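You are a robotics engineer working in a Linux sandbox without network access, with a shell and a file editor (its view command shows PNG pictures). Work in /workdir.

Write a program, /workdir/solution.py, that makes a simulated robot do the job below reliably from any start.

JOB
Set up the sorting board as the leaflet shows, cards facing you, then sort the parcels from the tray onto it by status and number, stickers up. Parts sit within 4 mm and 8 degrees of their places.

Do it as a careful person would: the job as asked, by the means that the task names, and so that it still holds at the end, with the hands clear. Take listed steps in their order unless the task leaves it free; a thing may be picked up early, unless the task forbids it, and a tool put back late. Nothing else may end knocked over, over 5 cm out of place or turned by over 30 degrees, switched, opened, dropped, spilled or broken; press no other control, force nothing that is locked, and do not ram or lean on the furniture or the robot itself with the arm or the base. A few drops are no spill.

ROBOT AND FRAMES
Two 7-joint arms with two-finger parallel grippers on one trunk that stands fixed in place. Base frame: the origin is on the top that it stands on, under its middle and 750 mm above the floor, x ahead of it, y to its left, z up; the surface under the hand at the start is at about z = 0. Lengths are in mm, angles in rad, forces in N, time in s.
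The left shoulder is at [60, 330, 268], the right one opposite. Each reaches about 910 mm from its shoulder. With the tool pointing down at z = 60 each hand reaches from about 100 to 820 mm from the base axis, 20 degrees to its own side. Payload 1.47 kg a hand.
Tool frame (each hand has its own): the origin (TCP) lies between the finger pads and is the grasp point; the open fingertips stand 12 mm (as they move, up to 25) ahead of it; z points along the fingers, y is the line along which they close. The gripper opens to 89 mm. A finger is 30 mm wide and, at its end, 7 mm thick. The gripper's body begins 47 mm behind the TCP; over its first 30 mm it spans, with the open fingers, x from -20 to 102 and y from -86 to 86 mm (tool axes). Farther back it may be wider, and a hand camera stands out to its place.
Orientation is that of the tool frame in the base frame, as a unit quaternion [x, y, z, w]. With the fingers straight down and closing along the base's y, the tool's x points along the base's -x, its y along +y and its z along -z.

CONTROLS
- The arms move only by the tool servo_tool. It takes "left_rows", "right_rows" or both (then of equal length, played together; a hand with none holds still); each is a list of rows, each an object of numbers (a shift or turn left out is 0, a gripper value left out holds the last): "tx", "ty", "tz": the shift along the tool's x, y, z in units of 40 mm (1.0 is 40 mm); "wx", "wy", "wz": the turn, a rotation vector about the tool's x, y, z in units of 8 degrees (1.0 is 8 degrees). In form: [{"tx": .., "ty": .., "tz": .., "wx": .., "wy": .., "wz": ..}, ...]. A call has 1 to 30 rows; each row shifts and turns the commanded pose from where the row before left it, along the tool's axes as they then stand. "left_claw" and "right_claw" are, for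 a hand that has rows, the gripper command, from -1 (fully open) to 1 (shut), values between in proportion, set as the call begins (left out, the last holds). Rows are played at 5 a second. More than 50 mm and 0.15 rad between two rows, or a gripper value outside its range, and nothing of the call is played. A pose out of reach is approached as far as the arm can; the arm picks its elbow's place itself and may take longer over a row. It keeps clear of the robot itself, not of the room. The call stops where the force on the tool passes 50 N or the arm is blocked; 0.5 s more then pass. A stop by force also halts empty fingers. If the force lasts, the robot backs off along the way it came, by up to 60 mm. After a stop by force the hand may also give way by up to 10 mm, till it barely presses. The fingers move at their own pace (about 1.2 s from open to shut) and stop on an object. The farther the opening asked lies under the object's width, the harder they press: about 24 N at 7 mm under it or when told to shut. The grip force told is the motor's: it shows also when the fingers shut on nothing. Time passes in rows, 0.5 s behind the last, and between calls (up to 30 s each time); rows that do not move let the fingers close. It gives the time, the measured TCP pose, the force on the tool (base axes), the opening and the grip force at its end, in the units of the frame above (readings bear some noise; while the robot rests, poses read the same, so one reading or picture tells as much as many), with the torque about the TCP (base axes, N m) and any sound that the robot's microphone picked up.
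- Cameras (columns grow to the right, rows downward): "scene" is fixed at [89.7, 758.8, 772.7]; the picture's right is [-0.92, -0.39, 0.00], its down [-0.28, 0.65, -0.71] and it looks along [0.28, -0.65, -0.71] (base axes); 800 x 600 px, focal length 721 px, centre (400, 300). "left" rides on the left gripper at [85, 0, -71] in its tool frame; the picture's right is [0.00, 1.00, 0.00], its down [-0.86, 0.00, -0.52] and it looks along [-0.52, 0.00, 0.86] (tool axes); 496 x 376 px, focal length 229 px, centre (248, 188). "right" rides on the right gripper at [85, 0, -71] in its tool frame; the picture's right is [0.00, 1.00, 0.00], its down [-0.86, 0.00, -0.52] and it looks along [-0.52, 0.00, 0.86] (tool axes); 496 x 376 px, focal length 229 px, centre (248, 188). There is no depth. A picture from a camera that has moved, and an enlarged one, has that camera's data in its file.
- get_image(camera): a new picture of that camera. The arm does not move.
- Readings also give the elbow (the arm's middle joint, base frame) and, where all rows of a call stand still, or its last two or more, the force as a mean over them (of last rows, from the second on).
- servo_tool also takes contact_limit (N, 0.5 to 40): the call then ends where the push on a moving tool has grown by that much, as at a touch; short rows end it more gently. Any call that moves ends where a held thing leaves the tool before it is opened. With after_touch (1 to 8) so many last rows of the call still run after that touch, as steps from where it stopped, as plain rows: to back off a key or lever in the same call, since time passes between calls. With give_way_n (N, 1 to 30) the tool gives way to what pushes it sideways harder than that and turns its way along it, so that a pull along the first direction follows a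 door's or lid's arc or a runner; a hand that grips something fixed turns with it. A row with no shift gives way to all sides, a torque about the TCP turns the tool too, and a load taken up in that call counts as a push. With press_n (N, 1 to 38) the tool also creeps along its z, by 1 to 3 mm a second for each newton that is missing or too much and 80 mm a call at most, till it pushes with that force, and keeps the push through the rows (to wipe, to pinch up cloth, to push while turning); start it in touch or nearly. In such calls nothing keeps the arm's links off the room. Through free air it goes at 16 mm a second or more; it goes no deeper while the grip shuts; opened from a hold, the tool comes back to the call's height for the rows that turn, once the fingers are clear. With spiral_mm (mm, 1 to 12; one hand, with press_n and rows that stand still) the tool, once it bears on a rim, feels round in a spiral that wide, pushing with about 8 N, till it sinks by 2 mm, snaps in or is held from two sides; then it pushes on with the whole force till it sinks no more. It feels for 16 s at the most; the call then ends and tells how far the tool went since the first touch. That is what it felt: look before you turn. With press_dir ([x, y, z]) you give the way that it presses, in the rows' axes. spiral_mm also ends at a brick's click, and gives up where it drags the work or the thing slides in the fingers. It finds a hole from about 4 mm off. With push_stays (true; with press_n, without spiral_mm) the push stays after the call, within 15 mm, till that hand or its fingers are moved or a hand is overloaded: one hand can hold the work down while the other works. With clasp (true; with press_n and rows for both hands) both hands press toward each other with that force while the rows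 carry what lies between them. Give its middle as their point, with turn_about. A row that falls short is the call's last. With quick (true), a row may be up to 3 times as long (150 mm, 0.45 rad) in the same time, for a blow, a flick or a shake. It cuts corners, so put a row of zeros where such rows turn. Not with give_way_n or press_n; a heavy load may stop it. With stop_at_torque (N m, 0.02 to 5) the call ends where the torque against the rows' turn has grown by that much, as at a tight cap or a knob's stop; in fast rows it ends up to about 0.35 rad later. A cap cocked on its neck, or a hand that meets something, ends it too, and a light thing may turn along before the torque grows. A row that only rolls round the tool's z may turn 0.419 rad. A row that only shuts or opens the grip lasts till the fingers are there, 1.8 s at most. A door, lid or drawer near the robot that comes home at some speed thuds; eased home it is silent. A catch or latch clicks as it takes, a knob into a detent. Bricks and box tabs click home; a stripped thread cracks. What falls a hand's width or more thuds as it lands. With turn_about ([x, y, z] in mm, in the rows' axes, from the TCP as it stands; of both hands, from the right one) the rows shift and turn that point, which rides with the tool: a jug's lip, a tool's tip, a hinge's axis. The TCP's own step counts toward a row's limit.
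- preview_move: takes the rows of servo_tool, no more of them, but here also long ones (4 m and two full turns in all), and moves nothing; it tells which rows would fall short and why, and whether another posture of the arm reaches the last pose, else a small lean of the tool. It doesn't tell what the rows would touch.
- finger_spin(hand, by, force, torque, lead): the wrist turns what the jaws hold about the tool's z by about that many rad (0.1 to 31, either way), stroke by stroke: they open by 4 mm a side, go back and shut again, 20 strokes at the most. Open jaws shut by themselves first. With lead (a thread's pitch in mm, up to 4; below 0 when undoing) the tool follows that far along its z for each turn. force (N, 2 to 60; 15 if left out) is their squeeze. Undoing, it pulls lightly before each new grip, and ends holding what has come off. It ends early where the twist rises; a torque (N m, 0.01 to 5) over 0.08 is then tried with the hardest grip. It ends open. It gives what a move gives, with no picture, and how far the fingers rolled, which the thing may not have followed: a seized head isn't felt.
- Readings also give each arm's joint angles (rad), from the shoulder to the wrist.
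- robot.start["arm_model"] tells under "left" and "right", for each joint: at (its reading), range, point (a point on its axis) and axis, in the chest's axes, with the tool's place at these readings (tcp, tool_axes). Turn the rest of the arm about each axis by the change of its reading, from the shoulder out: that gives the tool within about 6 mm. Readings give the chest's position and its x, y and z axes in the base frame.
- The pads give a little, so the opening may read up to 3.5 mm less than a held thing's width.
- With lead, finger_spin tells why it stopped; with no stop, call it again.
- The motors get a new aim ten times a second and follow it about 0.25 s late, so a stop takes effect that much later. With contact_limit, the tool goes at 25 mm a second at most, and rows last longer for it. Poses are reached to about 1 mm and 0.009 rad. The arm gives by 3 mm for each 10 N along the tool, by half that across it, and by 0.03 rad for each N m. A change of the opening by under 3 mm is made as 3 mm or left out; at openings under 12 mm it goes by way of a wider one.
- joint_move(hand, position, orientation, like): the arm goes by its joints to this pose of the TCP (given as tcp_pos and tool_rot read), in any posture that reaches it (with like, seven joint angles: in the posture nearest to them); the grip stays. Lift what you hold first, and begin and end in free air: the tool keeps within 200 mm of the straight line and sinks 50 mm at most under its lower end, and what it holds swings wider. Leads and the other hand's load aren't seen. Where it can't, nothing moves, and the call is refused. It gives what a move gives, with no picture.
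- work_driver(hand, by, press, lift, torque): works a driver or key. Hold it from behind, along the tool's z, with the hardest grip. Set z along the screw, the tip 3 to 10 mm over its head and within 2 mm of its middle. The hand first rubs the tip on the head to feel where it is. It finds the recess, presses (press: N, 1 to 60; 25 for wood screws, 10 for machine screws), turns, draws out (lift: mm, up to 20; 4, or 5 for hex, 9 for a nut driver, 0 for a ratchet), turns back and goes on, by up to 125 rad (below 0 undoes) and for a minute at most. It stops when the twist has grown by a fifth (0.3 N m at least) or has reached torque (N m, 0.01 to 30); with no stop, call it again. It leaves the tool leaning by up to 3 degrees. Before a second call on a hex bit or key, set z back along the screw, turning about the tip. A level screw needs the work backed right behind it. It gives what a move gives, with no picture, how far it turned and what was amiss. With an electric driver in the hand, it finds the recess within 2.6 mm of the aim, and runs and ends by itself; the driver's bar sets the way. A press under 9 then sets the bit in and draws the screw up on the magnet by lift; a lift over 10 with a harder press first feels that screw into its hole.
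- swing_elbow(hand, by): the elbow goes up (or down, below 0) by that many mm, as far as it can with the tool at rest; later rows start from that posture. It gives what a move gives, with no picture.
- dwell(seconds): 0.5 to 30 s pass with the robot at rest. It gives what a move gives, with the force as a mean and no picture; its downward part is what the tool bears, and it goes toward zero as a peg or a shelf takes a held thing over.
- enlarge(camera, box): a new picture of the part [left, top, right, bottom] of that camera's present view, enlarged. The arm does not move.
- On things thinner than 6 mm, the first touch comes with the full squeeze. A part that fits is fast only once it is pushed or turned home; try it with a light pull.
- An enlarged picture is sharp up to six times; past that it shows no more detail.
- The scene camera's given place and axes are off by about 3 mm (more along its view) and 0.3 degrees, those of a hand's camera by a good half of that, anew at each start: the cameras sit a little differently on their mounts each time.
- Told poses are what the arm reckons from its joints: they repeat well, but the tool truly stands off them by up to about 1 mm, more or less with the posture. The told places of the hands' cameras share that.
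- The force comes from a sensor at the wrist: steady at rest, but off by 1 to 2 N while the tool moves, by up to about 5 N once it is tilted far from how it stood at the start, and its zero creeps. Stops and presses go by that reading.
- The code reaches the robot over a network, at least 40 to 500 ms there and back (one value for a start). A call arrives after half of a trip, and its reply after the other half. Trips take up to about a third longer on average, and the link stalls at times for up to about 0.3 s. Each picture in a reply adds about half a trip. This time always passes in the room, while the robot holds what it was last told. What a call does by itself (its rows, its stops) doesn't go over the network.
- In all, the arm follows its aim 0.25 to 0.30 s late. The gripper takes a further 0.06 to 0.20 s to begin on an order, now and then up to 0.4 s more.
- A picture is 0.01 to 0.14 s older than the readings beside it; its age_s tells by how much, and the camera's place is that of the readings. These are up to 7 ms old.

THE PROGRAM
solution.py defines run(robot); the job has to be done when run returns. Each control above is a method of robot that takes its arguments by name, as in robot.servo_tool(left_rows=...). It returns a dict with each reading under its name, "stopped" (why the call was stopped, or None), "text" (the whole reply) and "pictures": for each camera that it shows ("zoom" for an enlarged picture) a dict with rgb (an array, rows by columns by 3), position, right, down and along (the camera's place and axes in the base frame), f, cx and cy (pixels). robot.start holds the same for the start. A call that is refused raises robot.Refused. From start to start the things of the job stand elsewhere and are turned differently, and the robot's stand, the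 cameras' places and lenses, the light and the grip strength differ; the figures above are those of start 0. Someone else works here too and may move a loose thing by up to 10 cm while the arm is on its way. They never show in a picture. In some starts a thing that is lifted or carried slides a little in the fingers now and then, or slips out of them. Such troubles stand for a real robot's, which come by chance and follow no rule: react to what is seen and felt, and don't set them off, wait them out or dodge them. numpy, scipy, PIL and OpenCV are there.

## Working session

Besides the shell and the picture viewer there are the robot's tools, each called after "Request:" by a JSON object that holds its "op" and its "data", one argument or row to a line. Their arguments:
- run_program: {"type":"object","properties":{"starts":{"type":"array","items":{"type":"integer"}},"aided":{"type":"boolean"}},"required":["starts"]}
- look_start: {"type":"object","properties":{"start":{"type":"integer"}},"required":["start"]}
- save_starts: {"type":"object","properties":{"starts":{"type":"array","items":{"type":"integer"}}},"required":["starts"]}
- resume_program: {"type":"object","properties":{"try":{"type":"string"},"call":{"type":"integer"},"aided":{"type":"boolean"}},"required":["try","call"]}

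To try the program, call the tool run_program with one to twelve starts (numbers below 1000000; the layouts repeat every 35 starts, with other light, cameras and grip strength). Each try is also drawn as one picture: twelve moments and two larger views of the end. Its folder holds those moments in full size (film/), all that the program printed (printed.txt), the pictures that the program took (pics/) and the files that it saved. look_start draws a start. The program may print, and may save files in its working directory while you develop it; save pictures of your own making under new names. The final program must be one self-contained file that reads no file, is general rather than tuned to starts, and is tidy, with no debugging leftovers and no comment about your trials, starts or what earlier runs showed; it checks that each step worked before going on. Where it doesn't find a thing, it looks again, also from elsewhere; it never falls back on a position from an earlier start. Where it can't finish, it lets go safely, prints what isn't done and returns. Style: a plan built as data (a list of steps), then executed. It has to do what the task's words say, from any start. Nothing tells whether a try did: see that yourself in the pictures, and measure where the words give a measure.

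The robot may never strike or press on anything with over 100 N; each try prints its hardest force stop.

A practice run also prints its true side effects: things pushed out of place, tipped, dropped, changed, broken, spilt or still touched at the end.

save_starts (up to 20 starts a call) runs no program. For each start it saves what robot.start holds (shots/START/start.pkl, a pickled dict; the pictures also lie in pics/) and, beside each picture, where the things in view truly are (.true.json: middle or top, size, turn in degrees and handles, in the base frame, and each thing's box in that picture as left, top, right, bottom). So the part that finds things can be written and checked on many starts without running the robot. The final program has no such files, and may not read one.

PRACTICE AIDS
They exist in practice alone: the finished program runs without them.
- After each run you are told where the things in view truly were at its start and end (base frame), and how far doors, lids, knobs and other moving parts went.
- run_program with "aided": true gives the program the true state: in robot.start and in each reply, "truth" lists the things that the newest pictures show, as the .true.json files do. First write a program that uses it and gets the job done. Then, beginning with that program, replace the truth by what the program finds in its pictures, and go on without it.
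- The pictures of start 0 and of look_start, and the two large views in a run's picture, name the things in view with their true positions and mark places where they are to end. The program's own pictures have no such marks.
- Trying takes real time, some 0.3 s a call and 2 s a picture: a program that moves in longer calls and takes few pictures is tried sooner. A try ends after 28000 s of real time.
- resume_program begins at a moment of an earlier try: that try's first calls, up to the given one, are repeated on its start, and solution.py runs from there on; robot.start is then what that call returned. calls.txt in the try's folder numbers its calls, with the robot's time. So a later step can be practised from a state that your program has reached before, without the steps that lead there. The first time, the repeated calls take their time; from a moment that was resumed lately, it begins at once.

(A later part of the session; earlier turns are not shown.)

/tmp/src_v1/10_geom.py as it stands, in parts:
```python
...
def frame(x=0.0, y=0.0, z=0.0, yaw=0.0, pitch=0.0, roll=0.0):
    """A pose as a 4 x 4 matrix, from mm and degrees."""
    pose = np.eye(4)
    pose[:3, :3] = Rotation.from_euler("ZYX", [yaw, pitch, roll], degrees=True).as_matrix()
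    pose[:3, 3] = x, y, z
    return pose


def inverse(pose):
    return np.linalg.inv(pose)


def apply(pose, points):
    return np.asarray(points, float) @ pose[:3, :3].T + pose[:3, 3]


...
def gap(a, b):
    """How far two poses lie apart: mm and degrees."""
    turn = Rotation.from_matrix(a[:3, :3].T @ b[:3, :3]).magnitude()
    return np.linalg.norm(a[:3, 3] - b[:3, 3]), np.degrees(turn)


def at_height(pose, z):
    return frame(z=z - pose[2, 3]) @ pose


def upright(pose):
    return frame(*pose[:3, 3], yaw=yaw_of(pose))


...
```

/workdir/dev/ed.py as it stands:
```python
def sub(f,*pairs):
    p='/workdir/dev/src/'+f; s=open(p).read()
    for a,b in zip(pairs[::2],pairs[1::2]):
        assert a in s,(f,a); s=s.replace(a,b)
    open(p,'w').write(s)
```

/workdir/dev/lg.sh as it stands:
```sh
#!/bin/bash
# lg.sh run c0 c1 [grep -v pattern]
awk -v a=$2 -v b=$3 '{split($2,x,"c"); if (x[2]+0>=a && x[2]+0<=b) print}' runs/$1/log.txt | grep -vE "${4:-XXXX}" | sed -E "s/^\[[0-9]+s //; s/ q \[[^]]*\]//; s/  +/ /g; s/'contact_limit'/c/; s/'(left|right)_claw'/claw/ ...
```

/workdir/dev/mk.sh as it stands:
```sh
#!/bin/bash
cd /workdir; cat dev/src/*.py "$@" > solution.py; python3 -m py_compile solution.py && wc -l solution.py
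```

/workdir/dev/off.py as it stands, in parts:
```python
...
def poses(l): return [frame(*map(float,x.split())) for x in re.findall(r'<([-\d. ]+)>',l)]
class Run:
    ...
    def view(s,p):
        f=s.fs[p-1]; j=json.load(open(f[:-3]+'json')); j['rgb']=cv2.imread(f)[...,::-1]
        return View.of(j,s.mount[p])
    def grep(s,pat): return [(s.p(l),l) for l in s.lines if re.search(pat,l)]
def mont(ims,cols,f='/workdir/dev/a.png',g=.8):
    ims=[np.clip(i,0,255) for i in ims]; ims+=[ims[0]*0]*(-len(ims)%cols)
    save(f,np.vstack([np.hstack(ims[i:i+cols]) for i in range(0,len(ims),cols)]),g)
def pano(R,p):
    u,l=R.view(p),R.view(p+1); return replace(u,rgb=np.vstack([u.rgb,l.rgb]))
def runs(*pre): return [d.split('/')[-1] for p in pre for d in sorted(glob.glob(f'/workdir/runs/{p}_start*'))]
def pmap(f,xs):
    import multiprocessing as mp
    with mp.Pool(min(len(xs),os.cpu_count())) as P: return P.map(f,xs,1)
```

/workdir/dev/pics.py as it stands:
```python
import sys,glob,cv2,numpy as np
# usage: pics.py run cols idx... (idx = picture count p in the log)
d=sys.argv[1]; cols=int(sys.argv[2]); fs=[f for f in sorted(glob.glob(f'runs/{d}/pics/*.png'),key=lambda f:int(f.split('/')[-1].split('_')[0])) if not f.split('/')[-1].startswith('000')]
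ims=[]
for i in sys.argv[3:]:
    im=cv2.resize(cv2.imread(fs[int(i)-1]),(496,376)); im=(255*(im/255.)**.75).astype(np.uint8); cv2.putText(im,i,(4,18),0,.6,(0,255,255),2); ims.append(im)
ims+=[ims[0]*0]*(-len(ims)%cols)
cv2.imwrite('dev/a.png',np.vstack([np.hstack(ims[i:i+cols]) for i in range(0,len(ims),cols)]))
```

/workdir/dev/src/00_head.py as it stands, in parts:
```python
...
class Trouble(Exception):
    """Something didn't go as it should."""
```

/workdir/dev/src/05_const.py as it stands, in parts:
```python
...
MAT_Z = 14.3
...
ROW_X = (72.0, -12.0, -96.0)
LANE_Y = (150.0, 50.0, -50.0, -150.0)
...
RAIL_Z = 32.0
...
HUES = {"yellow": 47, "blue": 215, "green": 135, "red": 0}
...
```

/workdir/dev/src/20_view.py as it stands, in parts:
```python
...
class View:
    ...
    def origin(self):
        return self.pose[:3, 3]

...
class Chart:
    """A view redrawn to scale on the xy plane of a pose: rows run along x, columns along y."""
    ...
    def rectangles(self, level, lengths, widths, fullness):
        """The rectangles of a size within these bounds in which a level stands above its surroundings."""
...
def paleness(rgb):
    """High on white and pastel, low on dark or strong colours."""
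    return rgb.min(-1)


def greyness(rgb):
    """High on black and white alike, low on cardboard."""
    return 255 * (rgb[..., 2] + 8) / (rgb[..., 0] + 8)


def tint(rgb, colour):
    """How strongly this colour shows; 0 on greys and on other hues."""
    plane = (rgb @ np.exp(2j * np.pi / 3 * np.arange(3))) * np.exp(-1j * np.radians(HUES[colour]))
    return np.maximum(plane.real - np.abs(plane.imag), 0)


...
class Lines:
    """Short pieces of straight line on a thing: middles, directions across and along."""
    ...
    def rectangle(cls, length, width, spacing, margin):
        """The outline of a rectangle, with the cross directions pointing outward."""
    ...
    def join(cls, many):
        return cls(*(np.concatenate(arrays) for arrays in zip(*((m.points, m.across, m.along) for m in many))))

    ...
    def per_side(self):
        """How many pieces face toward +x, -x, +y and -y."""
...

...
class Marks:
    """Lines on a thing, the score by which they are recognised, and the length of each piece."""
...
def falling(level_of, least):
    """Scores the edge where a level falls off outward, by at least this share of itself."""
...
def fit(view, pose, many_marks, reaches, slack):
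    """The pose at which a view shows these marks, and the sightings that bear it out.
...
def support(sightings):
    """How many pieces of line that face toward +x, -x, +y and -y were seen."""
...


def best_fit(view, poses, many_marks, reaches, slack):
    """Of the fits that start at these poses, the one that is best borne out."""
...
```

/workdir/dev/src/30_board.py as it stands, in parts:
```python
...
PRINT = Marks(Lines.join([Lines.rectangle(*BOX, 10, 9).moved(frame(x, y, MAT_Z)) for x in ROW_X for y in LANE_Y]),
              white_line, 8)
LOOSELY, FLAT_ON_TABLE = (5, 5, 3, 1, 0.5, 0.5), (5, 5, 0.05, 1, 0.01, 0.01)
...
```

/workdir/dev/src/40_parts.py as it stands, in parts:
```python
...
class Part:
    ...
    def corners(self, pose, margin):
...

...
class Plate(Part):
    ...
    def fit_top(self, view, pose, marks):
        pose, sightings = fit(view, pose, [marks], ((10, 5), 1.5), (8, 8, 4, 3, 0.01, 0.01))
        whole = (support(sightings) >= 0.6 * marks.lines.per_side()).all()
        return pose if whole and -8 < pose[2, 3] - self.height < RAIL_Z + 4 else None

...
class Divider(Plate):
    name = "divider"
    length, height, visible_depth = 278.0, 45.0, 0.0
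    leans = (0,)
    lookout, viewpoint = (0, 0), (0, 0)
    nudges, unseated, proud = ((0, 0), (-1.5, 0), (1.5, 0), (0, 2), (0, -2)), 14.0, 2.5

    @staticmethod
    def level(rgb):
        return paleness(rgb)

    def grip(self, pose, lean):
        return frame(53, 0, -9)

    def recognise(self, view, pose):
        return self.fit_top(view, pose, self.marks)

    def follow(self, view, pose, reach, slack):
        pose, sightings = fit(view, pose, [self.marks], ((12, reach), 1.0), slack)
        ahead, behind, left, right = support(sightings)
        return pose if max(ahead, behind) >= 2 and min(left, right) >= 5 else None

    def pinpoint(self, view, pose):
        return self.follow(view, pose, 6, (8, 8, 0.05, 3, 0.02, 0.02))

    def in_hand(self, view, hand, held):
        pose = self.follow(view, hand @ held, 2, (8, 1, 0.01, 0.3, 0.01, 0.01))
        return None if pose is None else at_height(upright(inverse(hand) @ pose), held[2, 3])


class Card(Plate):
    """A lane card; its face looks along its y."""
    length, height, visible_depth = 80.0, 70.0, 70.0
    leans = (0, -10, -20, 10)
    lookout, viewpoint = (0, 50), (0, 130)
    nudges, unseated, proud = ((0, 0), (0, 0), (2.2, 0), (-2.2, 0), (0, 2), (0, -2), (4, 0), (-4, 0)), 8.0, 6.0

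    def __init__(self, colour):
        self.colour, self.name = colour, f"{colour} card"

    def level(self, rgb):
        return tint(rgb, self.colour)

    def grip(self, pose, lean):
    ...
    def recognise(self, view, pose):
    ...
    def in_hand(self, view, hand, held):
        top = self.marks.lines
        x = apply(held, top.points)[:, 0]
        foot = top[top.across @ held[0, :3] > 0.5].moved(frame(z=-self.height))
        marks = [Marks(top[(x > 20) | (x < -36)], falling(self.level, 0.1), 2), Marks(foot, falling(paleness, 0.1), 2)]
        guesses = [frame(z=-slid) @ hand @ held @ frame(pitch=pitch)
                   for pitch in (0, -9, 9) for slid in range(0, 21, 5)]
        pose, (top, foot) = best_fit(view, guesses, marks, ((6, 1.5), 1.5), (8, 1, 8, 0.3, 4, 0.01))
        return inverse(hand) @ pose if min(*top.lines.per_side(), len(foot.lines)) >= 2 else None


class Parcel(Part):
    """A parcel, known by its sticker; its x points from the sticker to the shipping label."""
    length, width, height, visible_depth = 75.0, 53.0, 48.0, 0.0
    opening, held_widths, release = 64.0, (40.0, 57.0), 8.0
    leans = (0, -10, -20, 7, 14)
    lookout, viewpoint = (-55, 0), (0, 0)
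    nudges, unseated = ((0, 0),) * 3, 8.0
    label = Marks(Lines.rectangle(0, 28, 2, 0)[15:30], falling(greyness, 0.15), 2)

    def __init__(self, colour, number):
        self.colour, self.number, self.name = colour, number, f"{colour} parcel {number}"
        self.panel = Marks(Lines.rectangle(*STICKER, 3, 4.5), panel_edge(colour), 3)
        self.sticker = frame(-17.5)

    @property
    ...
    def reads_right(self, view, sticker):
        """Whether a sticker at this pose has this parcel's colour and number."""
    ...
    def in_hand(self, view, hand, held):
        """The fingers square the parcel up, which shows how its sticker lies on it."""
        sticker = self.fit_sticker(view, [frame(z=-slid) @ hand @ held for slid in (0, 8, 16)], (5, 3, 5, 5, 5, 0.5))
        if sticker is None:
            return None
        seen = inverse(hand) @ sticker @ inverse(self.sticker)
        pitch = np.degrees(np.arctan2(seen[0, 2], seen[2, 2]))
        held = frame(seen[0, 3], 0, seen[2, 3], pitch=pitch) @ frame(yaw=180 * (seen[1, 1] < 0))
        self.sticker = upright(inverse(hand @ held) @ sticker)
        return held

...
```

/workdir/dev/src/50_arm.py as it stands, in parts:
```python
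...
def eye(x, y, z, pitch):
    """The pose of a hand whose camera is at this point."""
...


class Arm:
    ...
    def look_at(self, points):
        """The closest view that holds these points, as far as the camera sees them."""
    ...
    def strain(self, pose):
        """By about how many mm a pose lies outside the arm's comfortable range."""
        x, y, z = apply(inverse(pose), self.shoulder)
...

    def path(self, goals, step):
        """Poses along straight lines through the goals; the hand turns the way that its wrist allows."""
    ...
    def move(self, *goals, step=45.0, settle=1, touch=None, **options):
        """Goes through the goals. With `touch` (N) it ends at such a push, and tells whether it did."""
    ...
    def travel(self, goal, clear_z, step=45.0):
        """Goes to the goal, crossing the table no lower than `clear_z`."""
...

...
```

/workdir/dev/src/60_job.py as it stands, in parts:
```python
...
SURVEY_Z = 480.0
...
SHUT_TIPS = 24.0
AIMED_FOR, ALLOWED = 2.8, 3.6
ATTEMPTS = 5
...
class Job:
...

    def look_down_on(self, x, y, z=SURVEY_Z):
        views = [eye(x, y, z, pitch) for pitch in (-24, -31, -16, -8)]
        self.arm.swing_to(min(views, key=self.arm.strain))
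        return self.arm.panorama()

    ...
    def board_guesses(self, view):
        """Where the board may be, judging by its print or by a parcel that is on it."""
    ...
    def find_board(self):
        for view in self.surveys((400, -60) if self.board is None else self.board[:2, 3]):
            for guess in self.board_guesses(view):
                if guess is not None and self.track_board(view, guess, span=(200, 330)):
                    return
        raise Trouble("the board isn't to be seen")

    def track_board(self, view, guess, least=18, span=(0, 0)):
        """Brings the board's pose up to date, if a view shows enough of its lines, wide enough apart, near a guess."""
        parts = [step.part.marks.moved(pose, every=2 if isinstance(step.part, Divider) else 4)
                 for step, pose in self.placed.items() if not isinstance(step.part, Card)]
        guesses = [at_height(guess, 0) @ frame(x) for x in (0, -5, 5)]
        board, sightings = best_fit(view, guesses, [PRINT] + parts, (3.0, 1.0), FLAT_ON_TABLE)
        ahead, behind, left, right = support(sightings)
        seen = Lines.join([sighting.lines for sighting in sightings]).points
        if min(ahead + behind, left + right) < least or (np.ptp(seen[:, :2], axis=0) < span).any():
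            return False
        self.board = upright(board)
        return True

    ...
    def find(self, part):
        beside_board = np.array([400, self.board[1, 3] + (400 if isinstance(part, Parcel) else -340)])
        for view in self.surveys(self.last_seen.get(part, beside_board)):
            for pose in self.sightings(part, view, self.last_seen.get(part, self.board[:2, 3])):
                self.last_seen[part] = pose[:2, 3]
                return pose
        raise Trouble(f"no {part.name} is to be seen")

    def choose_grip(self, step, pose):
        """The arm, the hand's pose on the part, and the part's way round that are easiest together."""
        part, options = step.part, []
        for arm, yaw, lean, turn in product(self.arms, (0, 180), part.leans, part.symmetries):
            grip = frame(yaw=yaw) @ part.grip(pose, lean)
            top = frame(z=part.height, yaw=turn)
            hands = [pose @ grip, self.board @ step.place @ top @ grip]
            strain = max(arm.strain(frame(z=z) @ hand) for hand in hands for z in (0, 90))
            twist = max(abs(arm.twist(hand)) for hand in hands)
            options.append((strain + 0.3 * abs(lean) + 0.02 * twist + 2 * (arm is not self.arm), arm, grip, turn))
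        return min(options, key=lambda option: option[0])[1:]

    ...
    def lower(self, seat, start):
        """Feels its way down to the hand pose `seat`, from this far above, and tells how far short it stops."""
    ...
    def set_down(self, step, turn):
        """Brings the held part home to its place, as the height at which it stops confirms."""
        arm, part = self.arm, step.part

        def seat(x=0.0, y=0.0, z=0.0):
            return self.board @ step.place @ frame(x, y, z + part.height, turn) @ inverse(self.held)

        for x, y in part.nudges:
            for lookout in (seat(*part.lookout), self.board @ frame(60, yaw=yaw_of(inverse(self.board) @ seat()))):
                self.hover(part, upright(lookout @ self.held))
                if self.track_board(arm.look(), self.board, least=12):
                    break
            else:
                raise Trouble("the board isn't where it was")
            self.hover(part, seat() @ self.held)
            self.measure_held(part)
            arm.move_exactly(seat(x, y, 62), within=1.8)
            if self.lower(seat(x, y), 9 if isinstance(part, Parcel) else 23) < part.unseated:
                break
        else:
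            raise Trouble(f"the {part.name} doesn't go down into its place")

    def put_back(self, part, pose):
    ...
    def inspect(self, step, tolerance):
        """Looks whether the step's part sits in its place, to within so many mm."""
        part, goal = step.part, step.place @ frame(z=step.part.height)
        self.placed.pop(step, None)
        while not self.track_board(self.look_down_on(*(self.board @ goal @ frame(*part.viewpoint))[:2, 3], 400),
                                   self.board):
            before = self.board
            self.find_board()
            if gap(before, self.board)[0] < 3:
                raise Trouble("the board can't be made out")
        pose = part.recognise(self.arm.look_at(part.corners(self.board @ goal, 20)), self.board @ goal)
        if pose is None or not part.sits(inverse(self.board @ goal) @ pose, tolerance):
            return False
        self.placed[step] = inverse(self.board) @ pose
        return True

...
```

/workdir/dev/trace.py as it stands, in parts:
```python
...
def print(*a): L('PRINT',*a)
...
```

```bash
cd /workdir && cat > dev/t3.py <<'E'
from off import *
ims=[]
for d,p in (('015_start19',31),('015_start12',66),('015_start24',34),('015_start7',49),('015_start12',33),('015_start12',45)):
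    ims.append(Run(d).view(p).rgb)
mont(ims,3)
E
python3 dev/t3.py
```

```text
(no output)
```

View /workdir/dev/a.png

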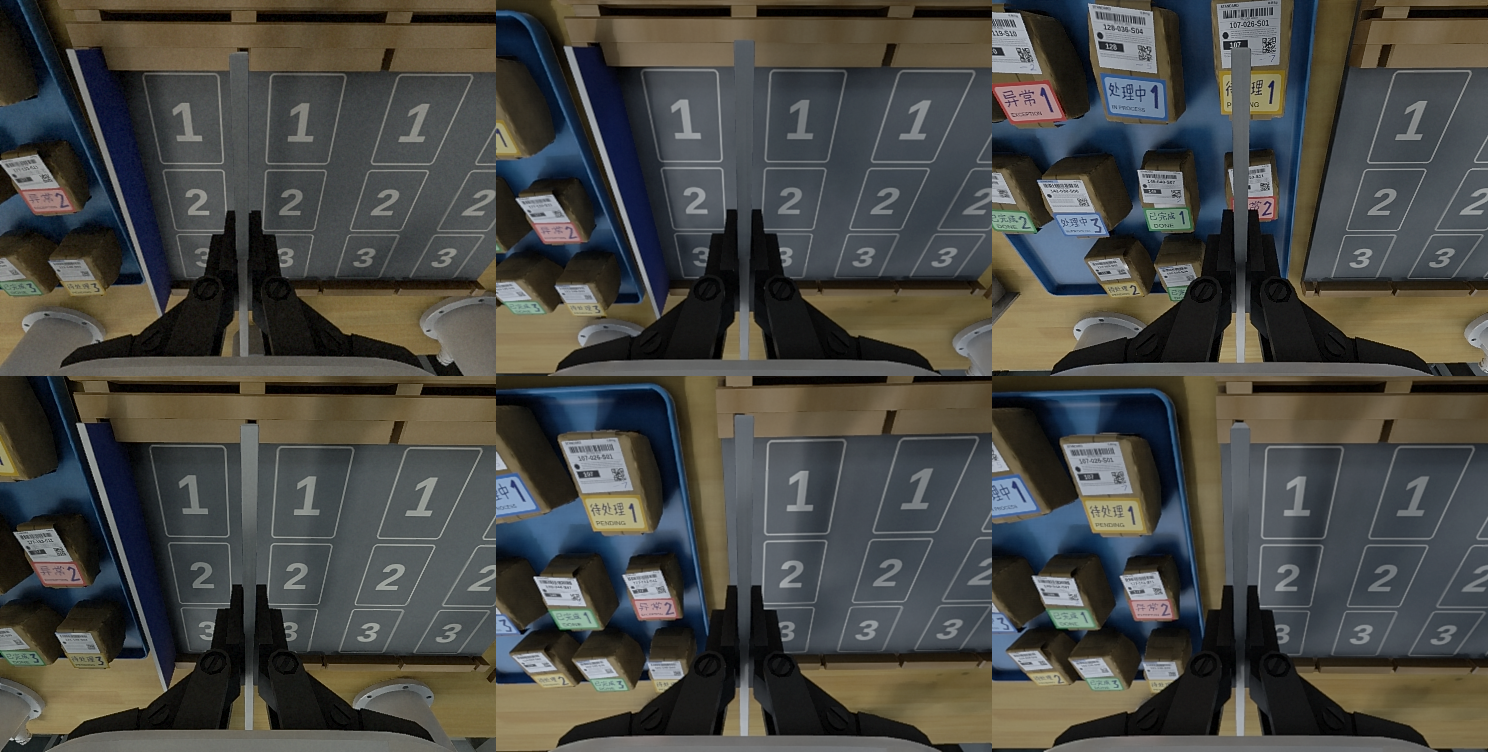

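```bash
cd /workdir && cp -r dev/src /tmp/src_v2 && cat dev/ed.py && cat > /tmp/e.py <<'E'
import sys; sys.path.insert(0,'/workdir/dev')
from ed import sub
sub('20_view.py','''def greyness(rgb):''','''def whiteness(rgb):
    """The same, and low on wood too."""
    return np.clip(2 * rgb[..., 2] - rgb[..., 0], 0.4 * paleness(rgb), paleness(rgb))


def greyness(rgb):''')
sub('40_parts.py','''    leans = (0,)
    lookout''','''    symmetries, leans = (0, 180), (0,)
    lookout''','''        return paleness(rgb)

    def grip''','''        return whiteness(rgb)

    def grip''',
'''    def follow(self, view, pose, reach, slack):
        pose, sightings = fit(view, pose, [self.marks], ((12, reach), 1.0), slack)
        ahead, behind, left, right = support(sightings)
        return pose if max(ahead, behind) >= 2 and min(left, right) >= 5 else None

    def pinpoint(self, view, pose):
        return self.follow(view, pose, 6, (8, 8, 0.05, 3, 0.02, 0.02))

    def in_hand(self, view, hand, held):
        pose = self.follow(view, hand @ held, 2, (8, 1, 0.01, 0.3, 0.01, 0.01))
        return None if pose is None else at_height(upright(inverse(hand) @ pose), held[2, 3])
''','''    def pinpoint(self, view, pose):
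        pose, sightings = fit(view, pose, [self.marks], ((12, 6), 1.0), (8, 8, 0.05, 3, 0.02, 0.02))
        ahead, behind, left, right = support(sightings)
        return pose if max(ahead, behind) >= 2 and min(left, right) >= 5 else None

    def in_hand(self, view, hand, held):
        """The fingers line the divider up, so only its end has to be seen."""
        held = frame(held[0, 3], 0, held[2, 3], yaw=180 * (held[1, 1] < 0))
        marks = self.marks
        end = replace(marks, lines=marks.lines[marks.lines.across @ held[0, :3] > 0.5], run=1.0)
        pose, sightings = fit(view, hand @ held, [end], (10, 1.0), (8, 0.01, 0.01, 0.01, 0.01, 0.01))
        return inverse(hand) @ pose if support(sightings).sum() == len(end.lines) else held
''',
'''        whole = (support(sightings) >= 0.6 * marks.lines.per_side()).all()
''','''        seen, sought = support(sightings), marks.lines.per_side()
        whole = (seen >= (0.6, 0.6, 0.2, 0.2) * sought).all() and seen.sum() >= 0.6 * sought.sum()
''',
'''    @staticmethod
    @lru_cache(maxsize=1)
    def stickers(view):
        chart = Chart(view, frame(*view.origin[:2], 46), 380, 260, 0.7)
        level = cv2.morphologyEx(paleness(chart.rgb), cv2.MORPH_OPEN, np.ones((2, 2)))
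        return [pose @ frame(yaw=yaw) for pose in chart.rectangles(level, (33, 44), (19, 28), 0.85) for yaw in (-90, 90)]

    def spot(self, view):
        return [sticker @ inverse(self.sticker) for sticker in self.stickers(view) if self.reads_right(view, sticker)]
''','''    @staticmethod
    @lru_cache(maxsize=len(HUES))
    def stickers(view, colour):
        """Where stickers may be, judging by their pale panels or by their borders of this colour."""
        chart = Chart(view, frame(*view.origin[:2], 46), 380, 260, 0.7)
        pale = cv2.morphologyEx(paleness(chart.rgb), cv2.MORPH_OPEN, np.ones((2, 2)))
        patches = chart.rectangles(pale, (33, 44), (19, 28), 0.85)
        patches += chart.rectangles(tint(chart.rgb, colour), (38, 48), (23, 32), 0.85)
        return [patch @ frame(yaw=yaw) for patch in patches for yaw in (-90, 90)]

    def spot(self, view):
        return [sticker @ inverse(self.sticker) for sticker in self.stickers(view, self.colour)
                if self.reads_right(view, sticker)]
''')
E
python3 /tmp/e.py && cat > dev/t3.py <<'E'
from off import *
def go(d):
    R=Run(d); out=d+'\n held '; D=Divider(); o2='\n pin '; o3='\n insp '; o4='\n spot '
    for i,l in enumerate(R.lines):
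        p=R.p(l)
        if 'in_hand divider' in l:
            h=D.in_hand(R.view(p),R.hand[p],poses(l)[0])
            t=[x for x in R.lines[:i] if 'TRUTH short' in x][-1].split('divider')[1].split()
            tx=apply(inverse(R.hand[p]),list(map(float,t[:3])))[0]
            out+=f'{h[0,3]-tx:.1f}'+('N ' if h[0,3]==poses(l)[0][0,3] else ' ')
        if re.search('pick +divider',l):
            a=poses(l); r=D.pinpoint(R.view(p),a[0]); o2+='None ' if r is None else '%.1f,%.1f '%tuple((inverse(a[-1])@r)[:2,3])
        if 'inspect divider' in l:
            a=poses(R.lines[i-1]); r,s=fit(R.view(p),a[0],[D.marks],((10, 5), 1.5), (8, 8, 4, 3, 0.01, 0.01)); ok=D.recognise(R.view(p),a[0]) is not None
            o3+=('' if ok else 'NO')+f'{support(s)[2:].min()}'+(f'({gap(r,a[1])[0]:.1f})' if gap(r,a[1])[0]>.8 else '')+' '
    p=R.grep('>> put +divider 1')[0][0]; o4+=str(len(D.spot(pano(R,p+1))))
    return out+o2+o3+o4
for l in pmap(go,runs('015')): print(l)
E
python3 dev/t3.py | cut -c1-200
```

```text
def sub(f,*pairs):
    p='/workdir/dev/src/'+f; s=open(p).read()
    for a,b in zip(pairs[::2],pairs[1::2]):
        assert a in s,(f,a); s=s.replace(a,b)
    open(p,'w').write(s)
015_start12
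 held 0.0 0.1 0.3 0.3 1.3 0.1 0.6 -0.5 -0.5 -0.9 
 pin 0.1,-0.0 0.1,-0.0 0.1,0.1 12.4,0.0 0.1,-0.0 0.1,0.0 0.2,-0.0 0.1,0.0 0.1,0.0 
 insp NO0(8.3) 24 24 23 NO23 24 24 24 24 24 24 24 24 24 24 24 24 
 spot 5
015_start13
 held 1.1 0.8N 1.2 2.0 1.3 
 pin 0.1,-0.1 0.1,-0.1 0.0,-0.0 0.0,-0.1 0.0,-0.1 
 insp 24 24 24 24 24 24 19 24 24 22 
 spot 5
015_start14
 held -0.8N -0.1 0.5 -0.3 -0.2 0.8 0.7 0.6 1.1 0.9 -0.2 -0.4 -0.1 0.0 0.8 0.5 -0.0 0.2 1.3 1.8 1.9 0.3 0.0 1.4 0.3 0.9 1.0 -0.2 0.0N 0.0N 0.9 1.4 1.8 
 pin 0.1,0.1 0.1,0.1 -0.0,-0.1 -0.1,-0.1 -0.1,-0.1 -0.0,-0.1 -0.1,-0.2 -0.1,-0.1 -0.0,-0.2 
 insp 24 24 NO1(6.5) 24 NO0 NO0(8.1) NO0(4.7) NO0 
 spot 5
015_start15
 held 1.2 0.8 1.3 1.6 1.5 2.0 
 pin -0.0,0.1 0.0,0.1 0.1,0.0 0.0,0.1 0.0,0.2 
 insp 24 24 24 24 24 11 21 23 24 10 9 17 
 spot 5
015_start17
 held -0.0 -0.2 -0.4 -0.5 0.2 
 pin 0.2,0.1 0.1,0.1 0.2,0.0 0.1,0.0 0.2,0.1 
 insp 24 24 24 24 24 19 23 17 17 24 
 spot 5
015_start18
 held 0.5 0.0 -0.0 -0.1 0.2 0.4 -0.1 
 pin 0.1,0.0 -0.0,-0.0 -0.0,0.0 0.0,-0.0 0.0,0.1 
 insp 24 24 24 24 24 24 24 24 24 24 
 spot 5
015_start19
 held -0.7 -0.4 0.6N -0.1 0.0 -0.5 
 pin -0.0,0.0 -0.1,-0.0 -0.1,0.1 -0.1,0.1 -0.1,0.0 -0.1,0.1 
 insp 24 24 24 24 24 24 24 24 24 24 24 24 
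 spot 5
015_start20
 held -0.7 -0.8 -0.7 -1.1 -1.7 1.0 1.2 -0.8 0.1 1.7N -0.4 
 pin -0.1,-0.1 -0.0,-0.1 -0.1,-0.1 -0.1,-0.0 -0.1,-0.0 0.1,0.1 0.1,-0.0 -0.1,0.0 -0.1,-0.1 -0.1,-0.0 
 insp 17 13 23 19 23 7 9 8 12 14 11 10 10 11 12 9 11 5 6 8 
 spot 5
015_start21
 held 1.5 1.6 1.3 2.1 1.3 1.1 1.0 1.4 1.6 0.9 1.3 
 pin 0.0,-0.2 -0.0,0.1 0.0,-0.1 0.0,-0.1 0.0,-0.1 -0.0,-0.1 
 insp NO0(2.4) 24 24 24 24 24 24 24 24 24 24 
 spot 5
015_start22
 held 0.6 0.4 0.5 -0.0 0.5 
 pin 0.0,0.0 -0.1,-0.0 0.0,-0.0 -0.1,0.0 -0.0,0.0 
 insp 24 24 23 24 24 24 24 24 24 24 
 spot 5
015_start24
 held 1.2N 2.6 3.1N 3.8 2.8 1.5 1.8 1.5N 3.7 4.3N 3.0 1.3 1.0N 1.5N 1.1N -1.0N 7.1N 1.4 2.9N 1.3N 1.2N -0.8N 0.8N 2.1 2.1N 0.7N 3.8N 1.9 2.5N 1.4 
 pin -0.0,-0.1 0.0,-0.1 -0.0,-0.1 -0.0,-0.1 0.0,-0.1 
 insp NO0(22.2) NO2(18.9) NO2(105.5) NO1(43.0) 
 spot 4
015_start7
 held 0.1 -0.1 -0.5 0.3 -0.6N -0.0 0.3 0.3N 0.9N 1.2N 2.0N 1.5N 1.1N -0.2 0.1 0.0 
 pin -0.0,0.1 -0.1,0.0 -0.0,0.0 -0.1,0.1 -0.1,0.1 -0.1,0.1 -0.0,0.0 
 insp 24 24 24 23 NO0(11.2) 24 24 24 24 24 24 24 24 
 spot 5
```

```bash
cd /workdir && W=150 dev/lg.sh 015_start7 186 216 'TRUTH (small|lane|sort)|claw|\. j|] +fit' | grep -vE '\. s r [0-9]+ <' | cut -c1-130| head -34; echo;  W=150 dev/lg.sh 015_start21 58 80 'TRUTH (small|lane|sort)|claw|\. j|] +fit' | grep -vE '\. s r [0-9]+ <' | cut -c1-130| head -30; grep -m1 'TRUTH sort' runs/015_start21/log.txt runs/015_start7/log.txt
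```

```text
c191 p68] . s r 9 {c: 6} <320.9 -537 44.1 3.3 0 0.3> F [-0.2 -0.4 -0.2] w 24.40
c192 p68] TRUTH short divider 268 -540 31 -87 0 5 278 45
c192 p68] pick divider <267.6 -539.8 52.6 3.4 0 0> <53 0 -9 0 0 0> -> <267.9 -539.8 52.7 3.4 0 0>
c193 p68] TRUTH short divider 268 -540 104 -87 5 5 278 45
c194 p68] TRUTH short divider 322 -187 101 -90 5 5 278 45
c195 p69] bfit <335.2 -186.9 0 -0.2 0 0> -> <335.7 -186.3 0.1 -0.2 0.1 0> [56 39 64 46] [57 40 83 65]
c196 p69] TRUTH short divider 323 -187 104 -90 5 5 278 45
c197 p70] in_hand divider <-53.1 0.4 8.7 0 0.2 -0.3> -> NONE
c198 p70] TRUTH short divider 322 -186 74 -90 5 5 278 45
c199 p70] . s r 9 {c: 6} <376.4 -187.3 81.5 -0.3 0.5 0.5> F [-0.1 -0.4 -0.1] w 4.80 stopped in row 9 TOUCH
c199 p70] TRUTH short divider 322 -186 46 -90 3 5 278 45
c199 p70] lower <376 -186.8 50.8 -0.2 -0.2 0.3> 23 -> 30.66
c200 p70] TRUTH short divider 322 -186 106 -90 3 5 278 45
c201 p70] TRUTH short divider 322 -187 105 -90 3 5 278 45
c202 p71] bfit <335.7 -186.3 0 -0.2 0 0> -> <335.8 -186.1 0.1 -0.2 0.1 0> [55 39 64 46] [56 41 84 65]
c204 p72] in_hand divider <-53.1 0.4 8.7 0 0.2 -0.3> -> NONE
c205 p72] TRUTH short divider 321 -185 77 -90 3 5 278 45
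c206 p72] . s r 9 {c: 6} <375.1 -187 74.9 -0.3 0.6 0.6> F [ 1.1 -0.8 2.8] w 4.80
c206 p72] TRUTH short divider 320 -186 41 -90 2 5 278 45
c207 p72] . s r 22 {c: 4} <375.4 -187 69.9 -0.3 0 0.3> F [ 2.1 -1.9 1.6] w 4.80 stopped in row 6 TOUCH
c207 p72] TRUTH short divider 321 -186 37 -90 0 5 278 45
c207 p72] lower <374.6 -186.6 50.8 -0.2 -0.2 0.3> 23 -> 19.09
c208 p72] TRUTH short divider 319 -186 106 -90 1 5 278 45
c209 p72] TRUTH short divider 322 -186 108 -90 1 5 278 45
c210 p73] TRUTH short divider 322 -186 107 -90 1 5 278 45
c210 p73] bfit <335.8 -186.1 0 -0.2 0 0> -> <335.6 -186.3 0.1 -0.2 0.1 0> [58 43 63 48] [59 45 82 67]
c212 p74] in_hand divider <-53.1 0.4 8.7 0 0.2 -0.3> -> NONE
c213 p74] TRUTH short divider 323 -185 79 -90 1 5 278 45
c214 p74] . s r 9 {c: 6} <377.2 -187.1 73.4 -0.1 -0.1 0.1> F [ 0.1 -0.6 -0.3] w 4.80
c214 p74] TRUTH short divider 323 -187 40 -90 1 5 278 45
c215 p74] . s r 21 {c: 4} <377.7 -187.2 69.2 0 0.6 0> F [ 0.2 -0.3 0.8] w 4.80 stopped in row 6 TOUCH
c215 p74] TRUTH short divider 323 -187 37 -90 0 5 278 45
c215 p74] lower <377.4 -186.8 50.8 -0.2 -0.2 0.3> 23 -> 18.42
c216 p74] TRUTH short divider 322 -187 108 -90 1 5 278 45

c59 p20] . s r 9 {c: 6} <366 -317.4 43.5 1 -0.1 -0.2> F [ 0. -0.1 0.3] w 23.60
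c60 p20] TRUTH short divider 313 -318 31 -89 0 5 278 45
c60 p20] pick divider <312.9 -318.5 52.8 0.9 0 0> <53 0 -9 0 0 0> -> <313 -318.3 52.9 0.8 0.1 0>
c61 p20] TRUTH short divider 313 -318 98 -89 4 5 278 45
c62 p20] TRUTH short divider 347 151 98 -91 4 5 278 45
c63 p21] bfit <355.3 -48.6 0 -1.6 0 0> -> <355.7 -48.8 0 -1.6 0 0> [36 31 45 42] [36 31 45 42]
c64 p21] TRUTH short divider 349 151 98 -92 4 5 278 45
c65 p22] in_hand divider <-53 -0.1 9.5 -0.1 0.2 0.2> -> NONE
c66 p22] TRUTH short divider 348 151 70 -91 4 5 278 45
c67 p22] . s r 9 {c: 6} <402.1 150.2 87.2 -1.6 0 -0.2> F [-0.9 -0.3 -0.1] w 4.80 stopped in row 7 TOUCH
c67 p22] TRUTH short divider 349 151 45 -92 4 5 278 45
c67 p22] lower <401.4 150.2 49.9 -1.5 -0.2 -0.2> 23 -> 37.27
c68 p22] TRUTH short divider 349 151 99 -92 4 5 278 45
c69 p22] TRUTH short divider 348 151 99 -91 4 5 278 45
c70 p23] bfit <355.7 -48.8 0 -1.6 0 0> -> <355.3 -48.8 0 -1.6 0.1 0> [36 40 45 42] [36 40 45 42]
c71 p23] TRUTH short divider 348 152 98 -92 4 5 278 45
c72 p24] in_hand divider <-53 -0.1 9.5 -0.1 0.2 0.2> -> NONE
c73 p24] TRUTH short divider 347 150 69 -91 4 5 278 45
c74 p24] . s r 9 {c: 6} <400.6 150 75.4 -1.6 0.5 -0.1> F [ 1.6 -0.9 2.6] w 4.80
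c74 p24] TRUTH short divider 346 151 37 -91 1 5 278 45
c75 p24] . s r 23 {c: 4} <400.6 150.2 75.1 -1.6 0.3 -0.2> F [ 0.2 -0.5 0.6] w 4.30 stopped in row 3 TOUCH
c75 p24] TRUTH short divider 346 152 37 -92 1 5 278 45
c75 p24] lower <399.6 150.2 50 -1.5 -0.2 -0.2> 23 -> 25.11
c76 p24] TRUTH short divider 345 152 101 -92 1 5 278 45
c77 p24] TRUTH short divider 347 151 101 -92 1 5 278 45
c78 p25] bfit <355.3 -48.8 0 -1.6 0 0> -> <355.2 -48.9 0 -1.6 0 0> [36 37 45 42] [36 37 45 42]
c80 p26] in_hand divider <-53 -0.1 9.5 -0.1 0.2 0.2> -> NONE
runs/015_start21/log.txt:[0s c0 p0]    TRUTH sorting board 355.0 -50.0 16.0 -92.0 0 430.0 320.0 32.0
runs/015_start7/log.txt:[0s c0 p0]    TRUTH sorting board 336.0 -187.0 16.0 -90.0 0 430.0 320.0 32.0
```

```bash
cd /workdir && cat > /tmp/e.py <<'E'
import sys; sys.path.insert(0,'/workdir/dev')
from ed import sub
sub('40_parts.py','''        """The fingers line the divider up, so only its end has to be seen."""
        held = frame(held[0, 3], 0, held[2, 3], yaw=180 * (held[1, 1] < 0))
        marks = self.marks
        end = replace(marks, lines=marks.lines[marks.lines.across @ held[0, :3] > 0.5], run=1.0)
        pose, sightings = fit(view, hand @ held, [end], (10, 1.0), (8, 0.01, 0.01, 0.01, 0.01, 0.01))
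        return inverse(hand) @ pose if support(sightings).sum() == len(end.lines) else held
''','''        """The fingers line the divider up. The end under the camera shows how far it has slid along and down."""
        to_tip = frame(self.length / 2 - 3.5)
        outline = Lines.rectangle(7, self.width, 1, 1.5)
        marks = Marks(outline[outline.across[:, 0] > -0.5], falling(self.level, 0.2), 1.0)
        guesses = [hand @ frame(held[0, 3] + x, 0, held[2, 3]) @ to_tip for x in (0, -4, 4, -8, 8)]
        tip, sightings = best_fit(view, guesses, [marks], (3, 1.5, 1.0), (8, 1, 30, 0.01, 0.01, 0.01))
        if (support(sightings) < 0.7 * marks.lines.per_side()).any():
            return None
        return upright(inverse(hand) @ tip @ inverse(to_tip)) @ frame(yaw=180 * (held[1, 1] < 0))
''', 'for slid in range(0, 21, 5)]','for slid in range(0, 31, 5)]','for slid in (0, 8, 16)]','for slid in (0, 9, 18, 27)]')
E
python3 /tmp/e.py && cat > dev/t3.py <<'E'
from off import *
def go(d):
    R=Run(d); out=d[4:]+' '; D=Divider(); n=0
    for i,l in enumerate(R.lines):
        p=R.p(l)
        if 'in_hand divider' in l and n<12:
            n+=1; h=D.in_hand(R.view(p),R.hand[p],poses(l)[0])
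            t=[x for x in R.lines[:i] if 'TRUTH short' in x][-1].split('divider')[1].split()
            tx=apply(inverse(R.hand[p]),list(map(float,t[:3])))+(0,0,22.5)
            out+=('N' if h is None else '%.0f,%.0f,%.0f'%tuple(h[:3,3]-tx))+(f'[{tx[2]-9:.0f} t{t[4]}]' if tx[2]<4 else '')+' '
    return out.replace('-0','0')
for l in pmap(go,[d for d in runs('015','013') if d!='015_start24']): print(l)
E
python3 dev/t3.py | cut -c1-220
```

```text
start12 0,-1,-6 0,-1,-6 0,-1,-5 0,0,-4 2,1,-19 0,-1,-1 1,-1,0 0,-1,-6 0,-1,-6 0,-1,-12 
start13 1,1,-6 2,0,-6 1,0,-5 2,1,-2 1,0,-4 
start14 -1,0,4[-5 t5] 0,0,-4 1,1,-12 0,0,-11 0,0,-11 1,1,-14 1,1,-18 2,0,-21 2,0,-21 1,0,-2 0,0,-5 N 
start15 1,0,-3 1,1,-13 1,0,-12 2,1,-11 2,1,-7 N 
start17 0,0,-4 0,1,-7 0,1,-5 0,1,-5 0,0,-8 
start18 1,-1,-6 0,-1,-3 0,-1,-13 0,0,-14 0,-1,-11 1,-1,-11 0,-1,-8 
start19 -1,0,-7 0,0,-3 0,0,-3 0,0,-6 0,0,-8 0,0,-7 
start20 0,0,-7 -1,0,-7 0,0,-12 -1,1,-7 -2,0,-10 1,-1,-4 1,-1,-5 -1,0,-4 0,1,-5 1,1,0 0,0,-4 
start21 1,2,-4[-29 t4] N[-29 t4] 0,2,-14[-26 t1] N[-26 t0] N[-28 t4] N[-29 t2] 0,0,-17 1,1,-3 1,1,-4 1,1,-6 1,1,-7 
start22 1,-1,-14 1,0,-7 1,0,-4 0,-1,-7 1,0,-10 
start7 0,1,-8 0,1,-13 0,1,-13 0,1,-14 -1,2,-15 0,2,-14 1,1,-20 1,2,-5[-24 t5] 1,2,-4[-23 t3] 0,1,-9[-20 t1] 1,1,-8[-20 t1] 0,2,-10[-19 t1] 
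start1 3,2,22 1,1,-8 1,0,-15 1,1,-10 1,1,-6 
start11 1,-1,-5 N N 2,2,41 N N 1,1,-7 N 2,0,-4 1,0,-3 
start14 1,-1,-4 2,-1,-2 1,0,-9 1,1,-13 N 
start2 N -2,1,-10[-6 t2] N[-6 t2] -1,1,-10[-7 t2] N[-6 t1] 3,1,-12 4,1,-23 4,1,-20 3,1,-22 5,2,-22 3,1,-24 
start27 2,0,-6 2,0,-6 2,0,-19[-35 t6] 2,-1,-9[-28 t0] 1,0,-10[-27 t1] 2,1,-9[-26 t2] 0,0,-10[-27 t3] 2,0,-5 2,-1,-3 2,0,-7 1,-1,-28[-6 t4] 1,0,-22 
start28 0,1,-7 2,1,-5 2,1,-5 1,-2,-8 0,-1,-7 
start29 1,0,-2 1,-1,-2 0,-1,1 1,-1,0 1,-1,-1 
start4 N 2,0,-4 N 1,0,-6 1,0,-5 N N 
start5 2,0,-6 1,0,-12 2,1,-6 2,0,-5 1,0,-8 
start6 3,0,-8 2,-2,-9 3,0,-12 2,-1,-7 2,-1,-10 2,-1,-9 
start7 2,1,-17 1,0,-10 2,2,-12 2,1,-16 2,0,-17 1,0,-16 1,1,-16 1,1,-16 1,2,-17 1,1,-16 1,2,-17 1,2,-17 
start9 3,0,-11 2,-1,-4 3,0,-12 N N N 1,0,-9 
```

```bash
cd /workdir && cat > /tmp/e.py <<'E'
import sys; sys.path.insert(0,'/workdir/dev')
from ed import sub
s=open('/workdir/dev/src/40_parts.py').read()
a=s.index('        """The fingers line the divider up.'); b=s.index('\n\nclass Card')
s=s[:a]+'''        """The fingers line the divider up, so only the end under the camera has to be seen."""
        held = frame(held[0, 3], 0, held[2, 3], yaw=180 * (held[1, 1] < 0))
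        marks = self.marks
        end = replace(marks, lines=marks.lines[marks.lines.across @ held[0, :3] > 0.5], run=1.0)
        pose, sightings = fit(view, hand @ held, [end], (10, 1.0), (8, 0.01, 0.01, 0.01, 0.01, 0.01))
        return inverse(hand) @ pose if support(sightings).sum() >= 2 else held
'''+s[b:]
open('/workdir/dev/src/40_parts.py','w').write(s)
sub('40_parts.py','''    nudges, unseated, proud = ((0, 0), (-1.5, 0), (1.5, 0), (0, 2), (0, -2)), 14.0, 2.5''','''    nudges, proud = ((0, 0), (0, 0), (-1.5, 0), (1.5, 0), (0, 2), (0, -2)), 2.5''',
'''    nudges, unseated, proud = ((0, 0), (0, 0), (2.2, 0), (-2.2, 0), (0, 2), (0, -2), (4, 0), (-4, 0)), 8.0, 6.0''','''    nudges, proud = ((0, 0), (0, 0), (2.2, 0), (-2.2, 0), (0, 2), (0, -2), (4, 0), (-4, 0)), 6.0''',
'''    nudges, unseated = ((0, 0),) * 3, 8.0''','''    nudges = ((0, 0),) * 3''')
sub('60_job.py',
'''    def look_down_on(self, x, y, z=SURVEY_Z):
        views = [eye(x, y, z, pitch) for pitch in (-24, -31, -16, -8)]
''','''    def look_down_on(self, x, y, z=SURVEY_Z, pitch=-16):
        views = [eye(x, y, z, pitch + change) for change in (0, -8, 8, -15, 15)]
''',
'''            for guess in self.board_guesses(view):
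                if guess is not None and self.track_board(view, guess, span=(200, 330)):
                    return
''','''            for guess in self.board_guesses(view):
                if guess is not None and (self.track_board(view, guess, in_each_part=12) or self.track_board(
                        self.look_down_on(max(guess[0, 3], 370), guess[1, 3]), guess, in_each_part=12)):
                    return
''',
'''    def track_board(self, view, guess, least=18, span=(0, 0)):
        """Brings the board's pose up to date, if a view shows enough of its lines, wide enough apart, near a guess."""
''','''    def track_board(self, view, guess, least=18, in_each_part=0):
        """Brings the board's pose up to date, if a view shows enough lines near a guess, also by lane and by row."""
''',
'''        seen = Lines.join([sighting.lines for sighting in sightings]).points
        if min(ahead + behind, left + right) < least or (np.ptp(seen[:, :2], axis=0) < span).any():
''','''        xs, ys, _ = Lines.join([sighting.lines for sighting in sightings]).points.T
        counts = [(np.abs(xs - x) < 42).sum() for x in ROW_X] + [(np.abs(ys - y) < 42).sum() for y in LANE_Y]
        if min(ahead + behind, left + right) < least or min(counts) < in_each_part:
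''',
'''            for pose in self.sightings(part, view, self.last_seen.get(part, self.board[:2, 3])):
                self.last_seen[part] = pose[:2, 3]
                return pose
        raise Trouble(f"no {part.name} is to be seen")
''','''            for pose in self.sightings(part, view, self.last_seen.get(part, self.board[:2, 3])):
                if not isinstance(part, Card) or self.is_solid(part, pose):
                    self.last_seen[part] = pose[:2, 3]
                    return pose
        raise Trouble(f"no {part.name} is to be seen")

    def is_solid(self, part, pose):
        """Whether a step to the side leaves the part at its pose, which a line drawn in the leaflet doesn't."""
        arm, before = self.arm, self.arm.pose
        arm.move(min((frame(*by * pose[:3, 0]) @ before for by in (-90, 90)), key=lambda aside: arm.strain(aside) + 0.01 * abs(aside[1, 3] - pose[1, 3])), settle=2)
        again = part.recognise(arm.look_at(part.corners(pose, 20)), pose)
        if again is not None and gap(again, pose)[0] < 6:
            return True
        arm.move(before, settle=2)
        return False
''',
'''            if self.lower(seat(x, y), 9 if isinstance(part, Parcel) else 23) < part.unseated:
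                break
        else:
            raise Trouble(f"the {part.name} doesn't go down into its place")
''','''            if self.lower(seat(x, y), 9 if isinstance(part, Parcel) else 23) < UNSEATED:
                return
            if isinstance(part, Divider):
                self.gauge(seat(0, 9, RAIL_Z - MAT_Z))
        raise Trouble(f"the {part.name} doesn't go down into its place")

    def gauge(self, on_rails):
        """Levels a divider on top of the rails, which also shows how far it has slid down in the fingers."""
        arm = self.arm
        arm.travel(frame(z=50) @ on_rails, on_rails[2, 3] + 50, step=20)
        if arm.move(frame(z=-7) @ on_rails, step=2, touch=11):
            self.held = frame(z=on_rails[2, 3] - arm.pose[2, 3]) @ self.held
''','AIMED_FOR, ALLOWED = 2.8, 3.6','UNSEATED = 8.0\nAIMED_FOR, ALLOWED = 2.8, 3.6')
E
python3 /tmp/e.py && cat > dev/t3.py <<'E'
from off import *
def go(d):
    R=Run(d); out=d[4:]+' '
    for p,l in R.grep('search_board.*-> <'):
        v=pano(R,p-1); b,s=best_fit(v,poses(l),[PRINT],(3,1),FLAT_ON_TABLE); xs,ys,_=s[0].lines.points.T
        out+=str([int((np.abs(xs - x) < 42).sum()) for x in ROW_X] + [int((np.abs(ys - y) < 42).sum()) for y in LANE_Y]).replace(' ','')
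    return out
for l in pmap(go,runs('015')): print(l)
E
python3 dev/t3.py | cut -c1-220; W=150 dev/lg.sh 013_start7 63 72 'TRUTH (small|lane|sort)|claw'
```

```text
start12 [88,88,80,61,63,66,66][88,88,82,66,61,65,66]
start13 [73,74,54,17,57,66,61][66,66,49,54,64,61,2][77,78,53,26,60,61,61][66,65,51,3,52,61,66][88,88,67,62,61,61,59]
start14 [69,73,49,61,61,56,13][75,77,52,61,61,60,22][43,44,30,1,66,50,0][49,63,51,1,56,56,50][76,77,58,63,63,62,23][75,75,55,63,62,60,20][88,88,62,53,63,61,61]
start15 [88,88,71,61,61,66,59][88,88,74,61,61,64,64]
start17 [73,74,58,21,60,63,61][66,66,52,0,58,64,62][88,88,79,64,63,63,65][88,88,77,61,61,65,66]
start18 [88,88,75,63,65,65,58][88,88,76,61,63,65,63]
start19 [88,88,64,62,62,61,55][88,88,68,61,62,61,60]
start20 [66,66,56,63,61,59,5][73,74,56,61,61,61,20][38,42,34,0,0,63,51][57,60,50,56,56,49,6][88,88,70,58,61,61,66][88,88,74,61,66,62,61]
start21 [88,88,73,61,63,64,61][88,88,78,61,63,65,65]
start22 [88,88,70,58,62,65,61][88,88,73,62,61,63,63]
start24 [66,66,49,63,61,56,1][73,74,57,63,61,63,17][36,39,31,1,0,64,41][53,55,46,65,65,24,0][36,39,33,0,2,66,40][73,74,57,63,65,60,16][48,62,60,1,60,59,50]
start7 [66,71,49,61,61,57,7][74,75,56,61,61,63,20][39,44,30,61,52,0,0][51,61,55,2,56,56,53][76,77,61,61,66,62,25][75,76,59,66,62,61,21][88,88,63,55,62,61,61]
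c63 p20] . s r 5 <321.7 -469.6 141.7 3.6 -0.4 0.2> F [ 0.1 -0.2 -0.1] w 4.80
c63 p20] TRUTH short divider 264 -473 131 -86 0 5 278 45
c63 p20] TRUTH short divider 266 -508 31 -86 0 5 278 45
c63 p20] TRUTH short divider 268 -542 31 -86 0 5 278 45
c63 p20] TRUTH short divider 270 -576 31 -86 0 5 278 45
c63 p20] TRUTH short divider 272 -610 31 -86 0 5 278 45
c64 p20] . s r 19 <373.4 -52.5 139 0.5 -0.3 -0.2> F [-0.1 -0.1 -0.4] w 0.00 stopped in row 15 (right hand): the held thing left the tool; the commande
c64 p20] TRUTH short divider 305 -107 24 1 90 5 278 45
c66 p20] PRINT divider 1: stopped in row 15 (right hand): the held thing left the tool; the commanded pose is now the measured one
c66 p20] >> put divider 1
c67 p20] . s r 7 <274.6 13.8 300.3 0 -24.1 -0.1> F [ 0. -0.5 0.2] w 88.90
c69 p22] bfit <335.4 -186.2 0 -0.2 0 0> -> <336.1 -186.9 -2.1 -0.2 0 0> [25 18 18 36] [25 18 18 36]
c70 p23] fit <324.3 13.2 57.2 -0.2 0 0> -> (<325.2 10 60.8 0.5 0 0>, ([3 0 3 0]))
c70 p23] inspect divider 1 False board <336.1 -186.9 -2.1 -0.2 0 0> sticker 
c71 p23] . s r 5 <351.5 -52.1 380.5 0 -24 -0.1> F [-0.3 -0.5 0.1] w 88.90
```

```bash
cd /workdir && cat > /tmp/e.py <<'E'
import sys; sys.path.insert(0,'/workdir/dev')
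from ed import sub
sub('60_job.py','''        while not self.track_board(self.look_down_on(*(self.board @ goal @ frame(*part.viewpoint))[:2, 3], 400),
                                   self.board):
''','''        viewpoint = goal @ frame(*part.viewpoint)
        while not self.track_board(self.look_down_on(*(self.board @ viewpoint)[:2, 3], 400, -24), self.board):
''')
E
python3 /tmp/e.py; dev/mk.sh dev/trace.py; python3 dev/pics.py 013_start7 3 21 24 26 22 25 27
```

```text
1159 solution.py
```

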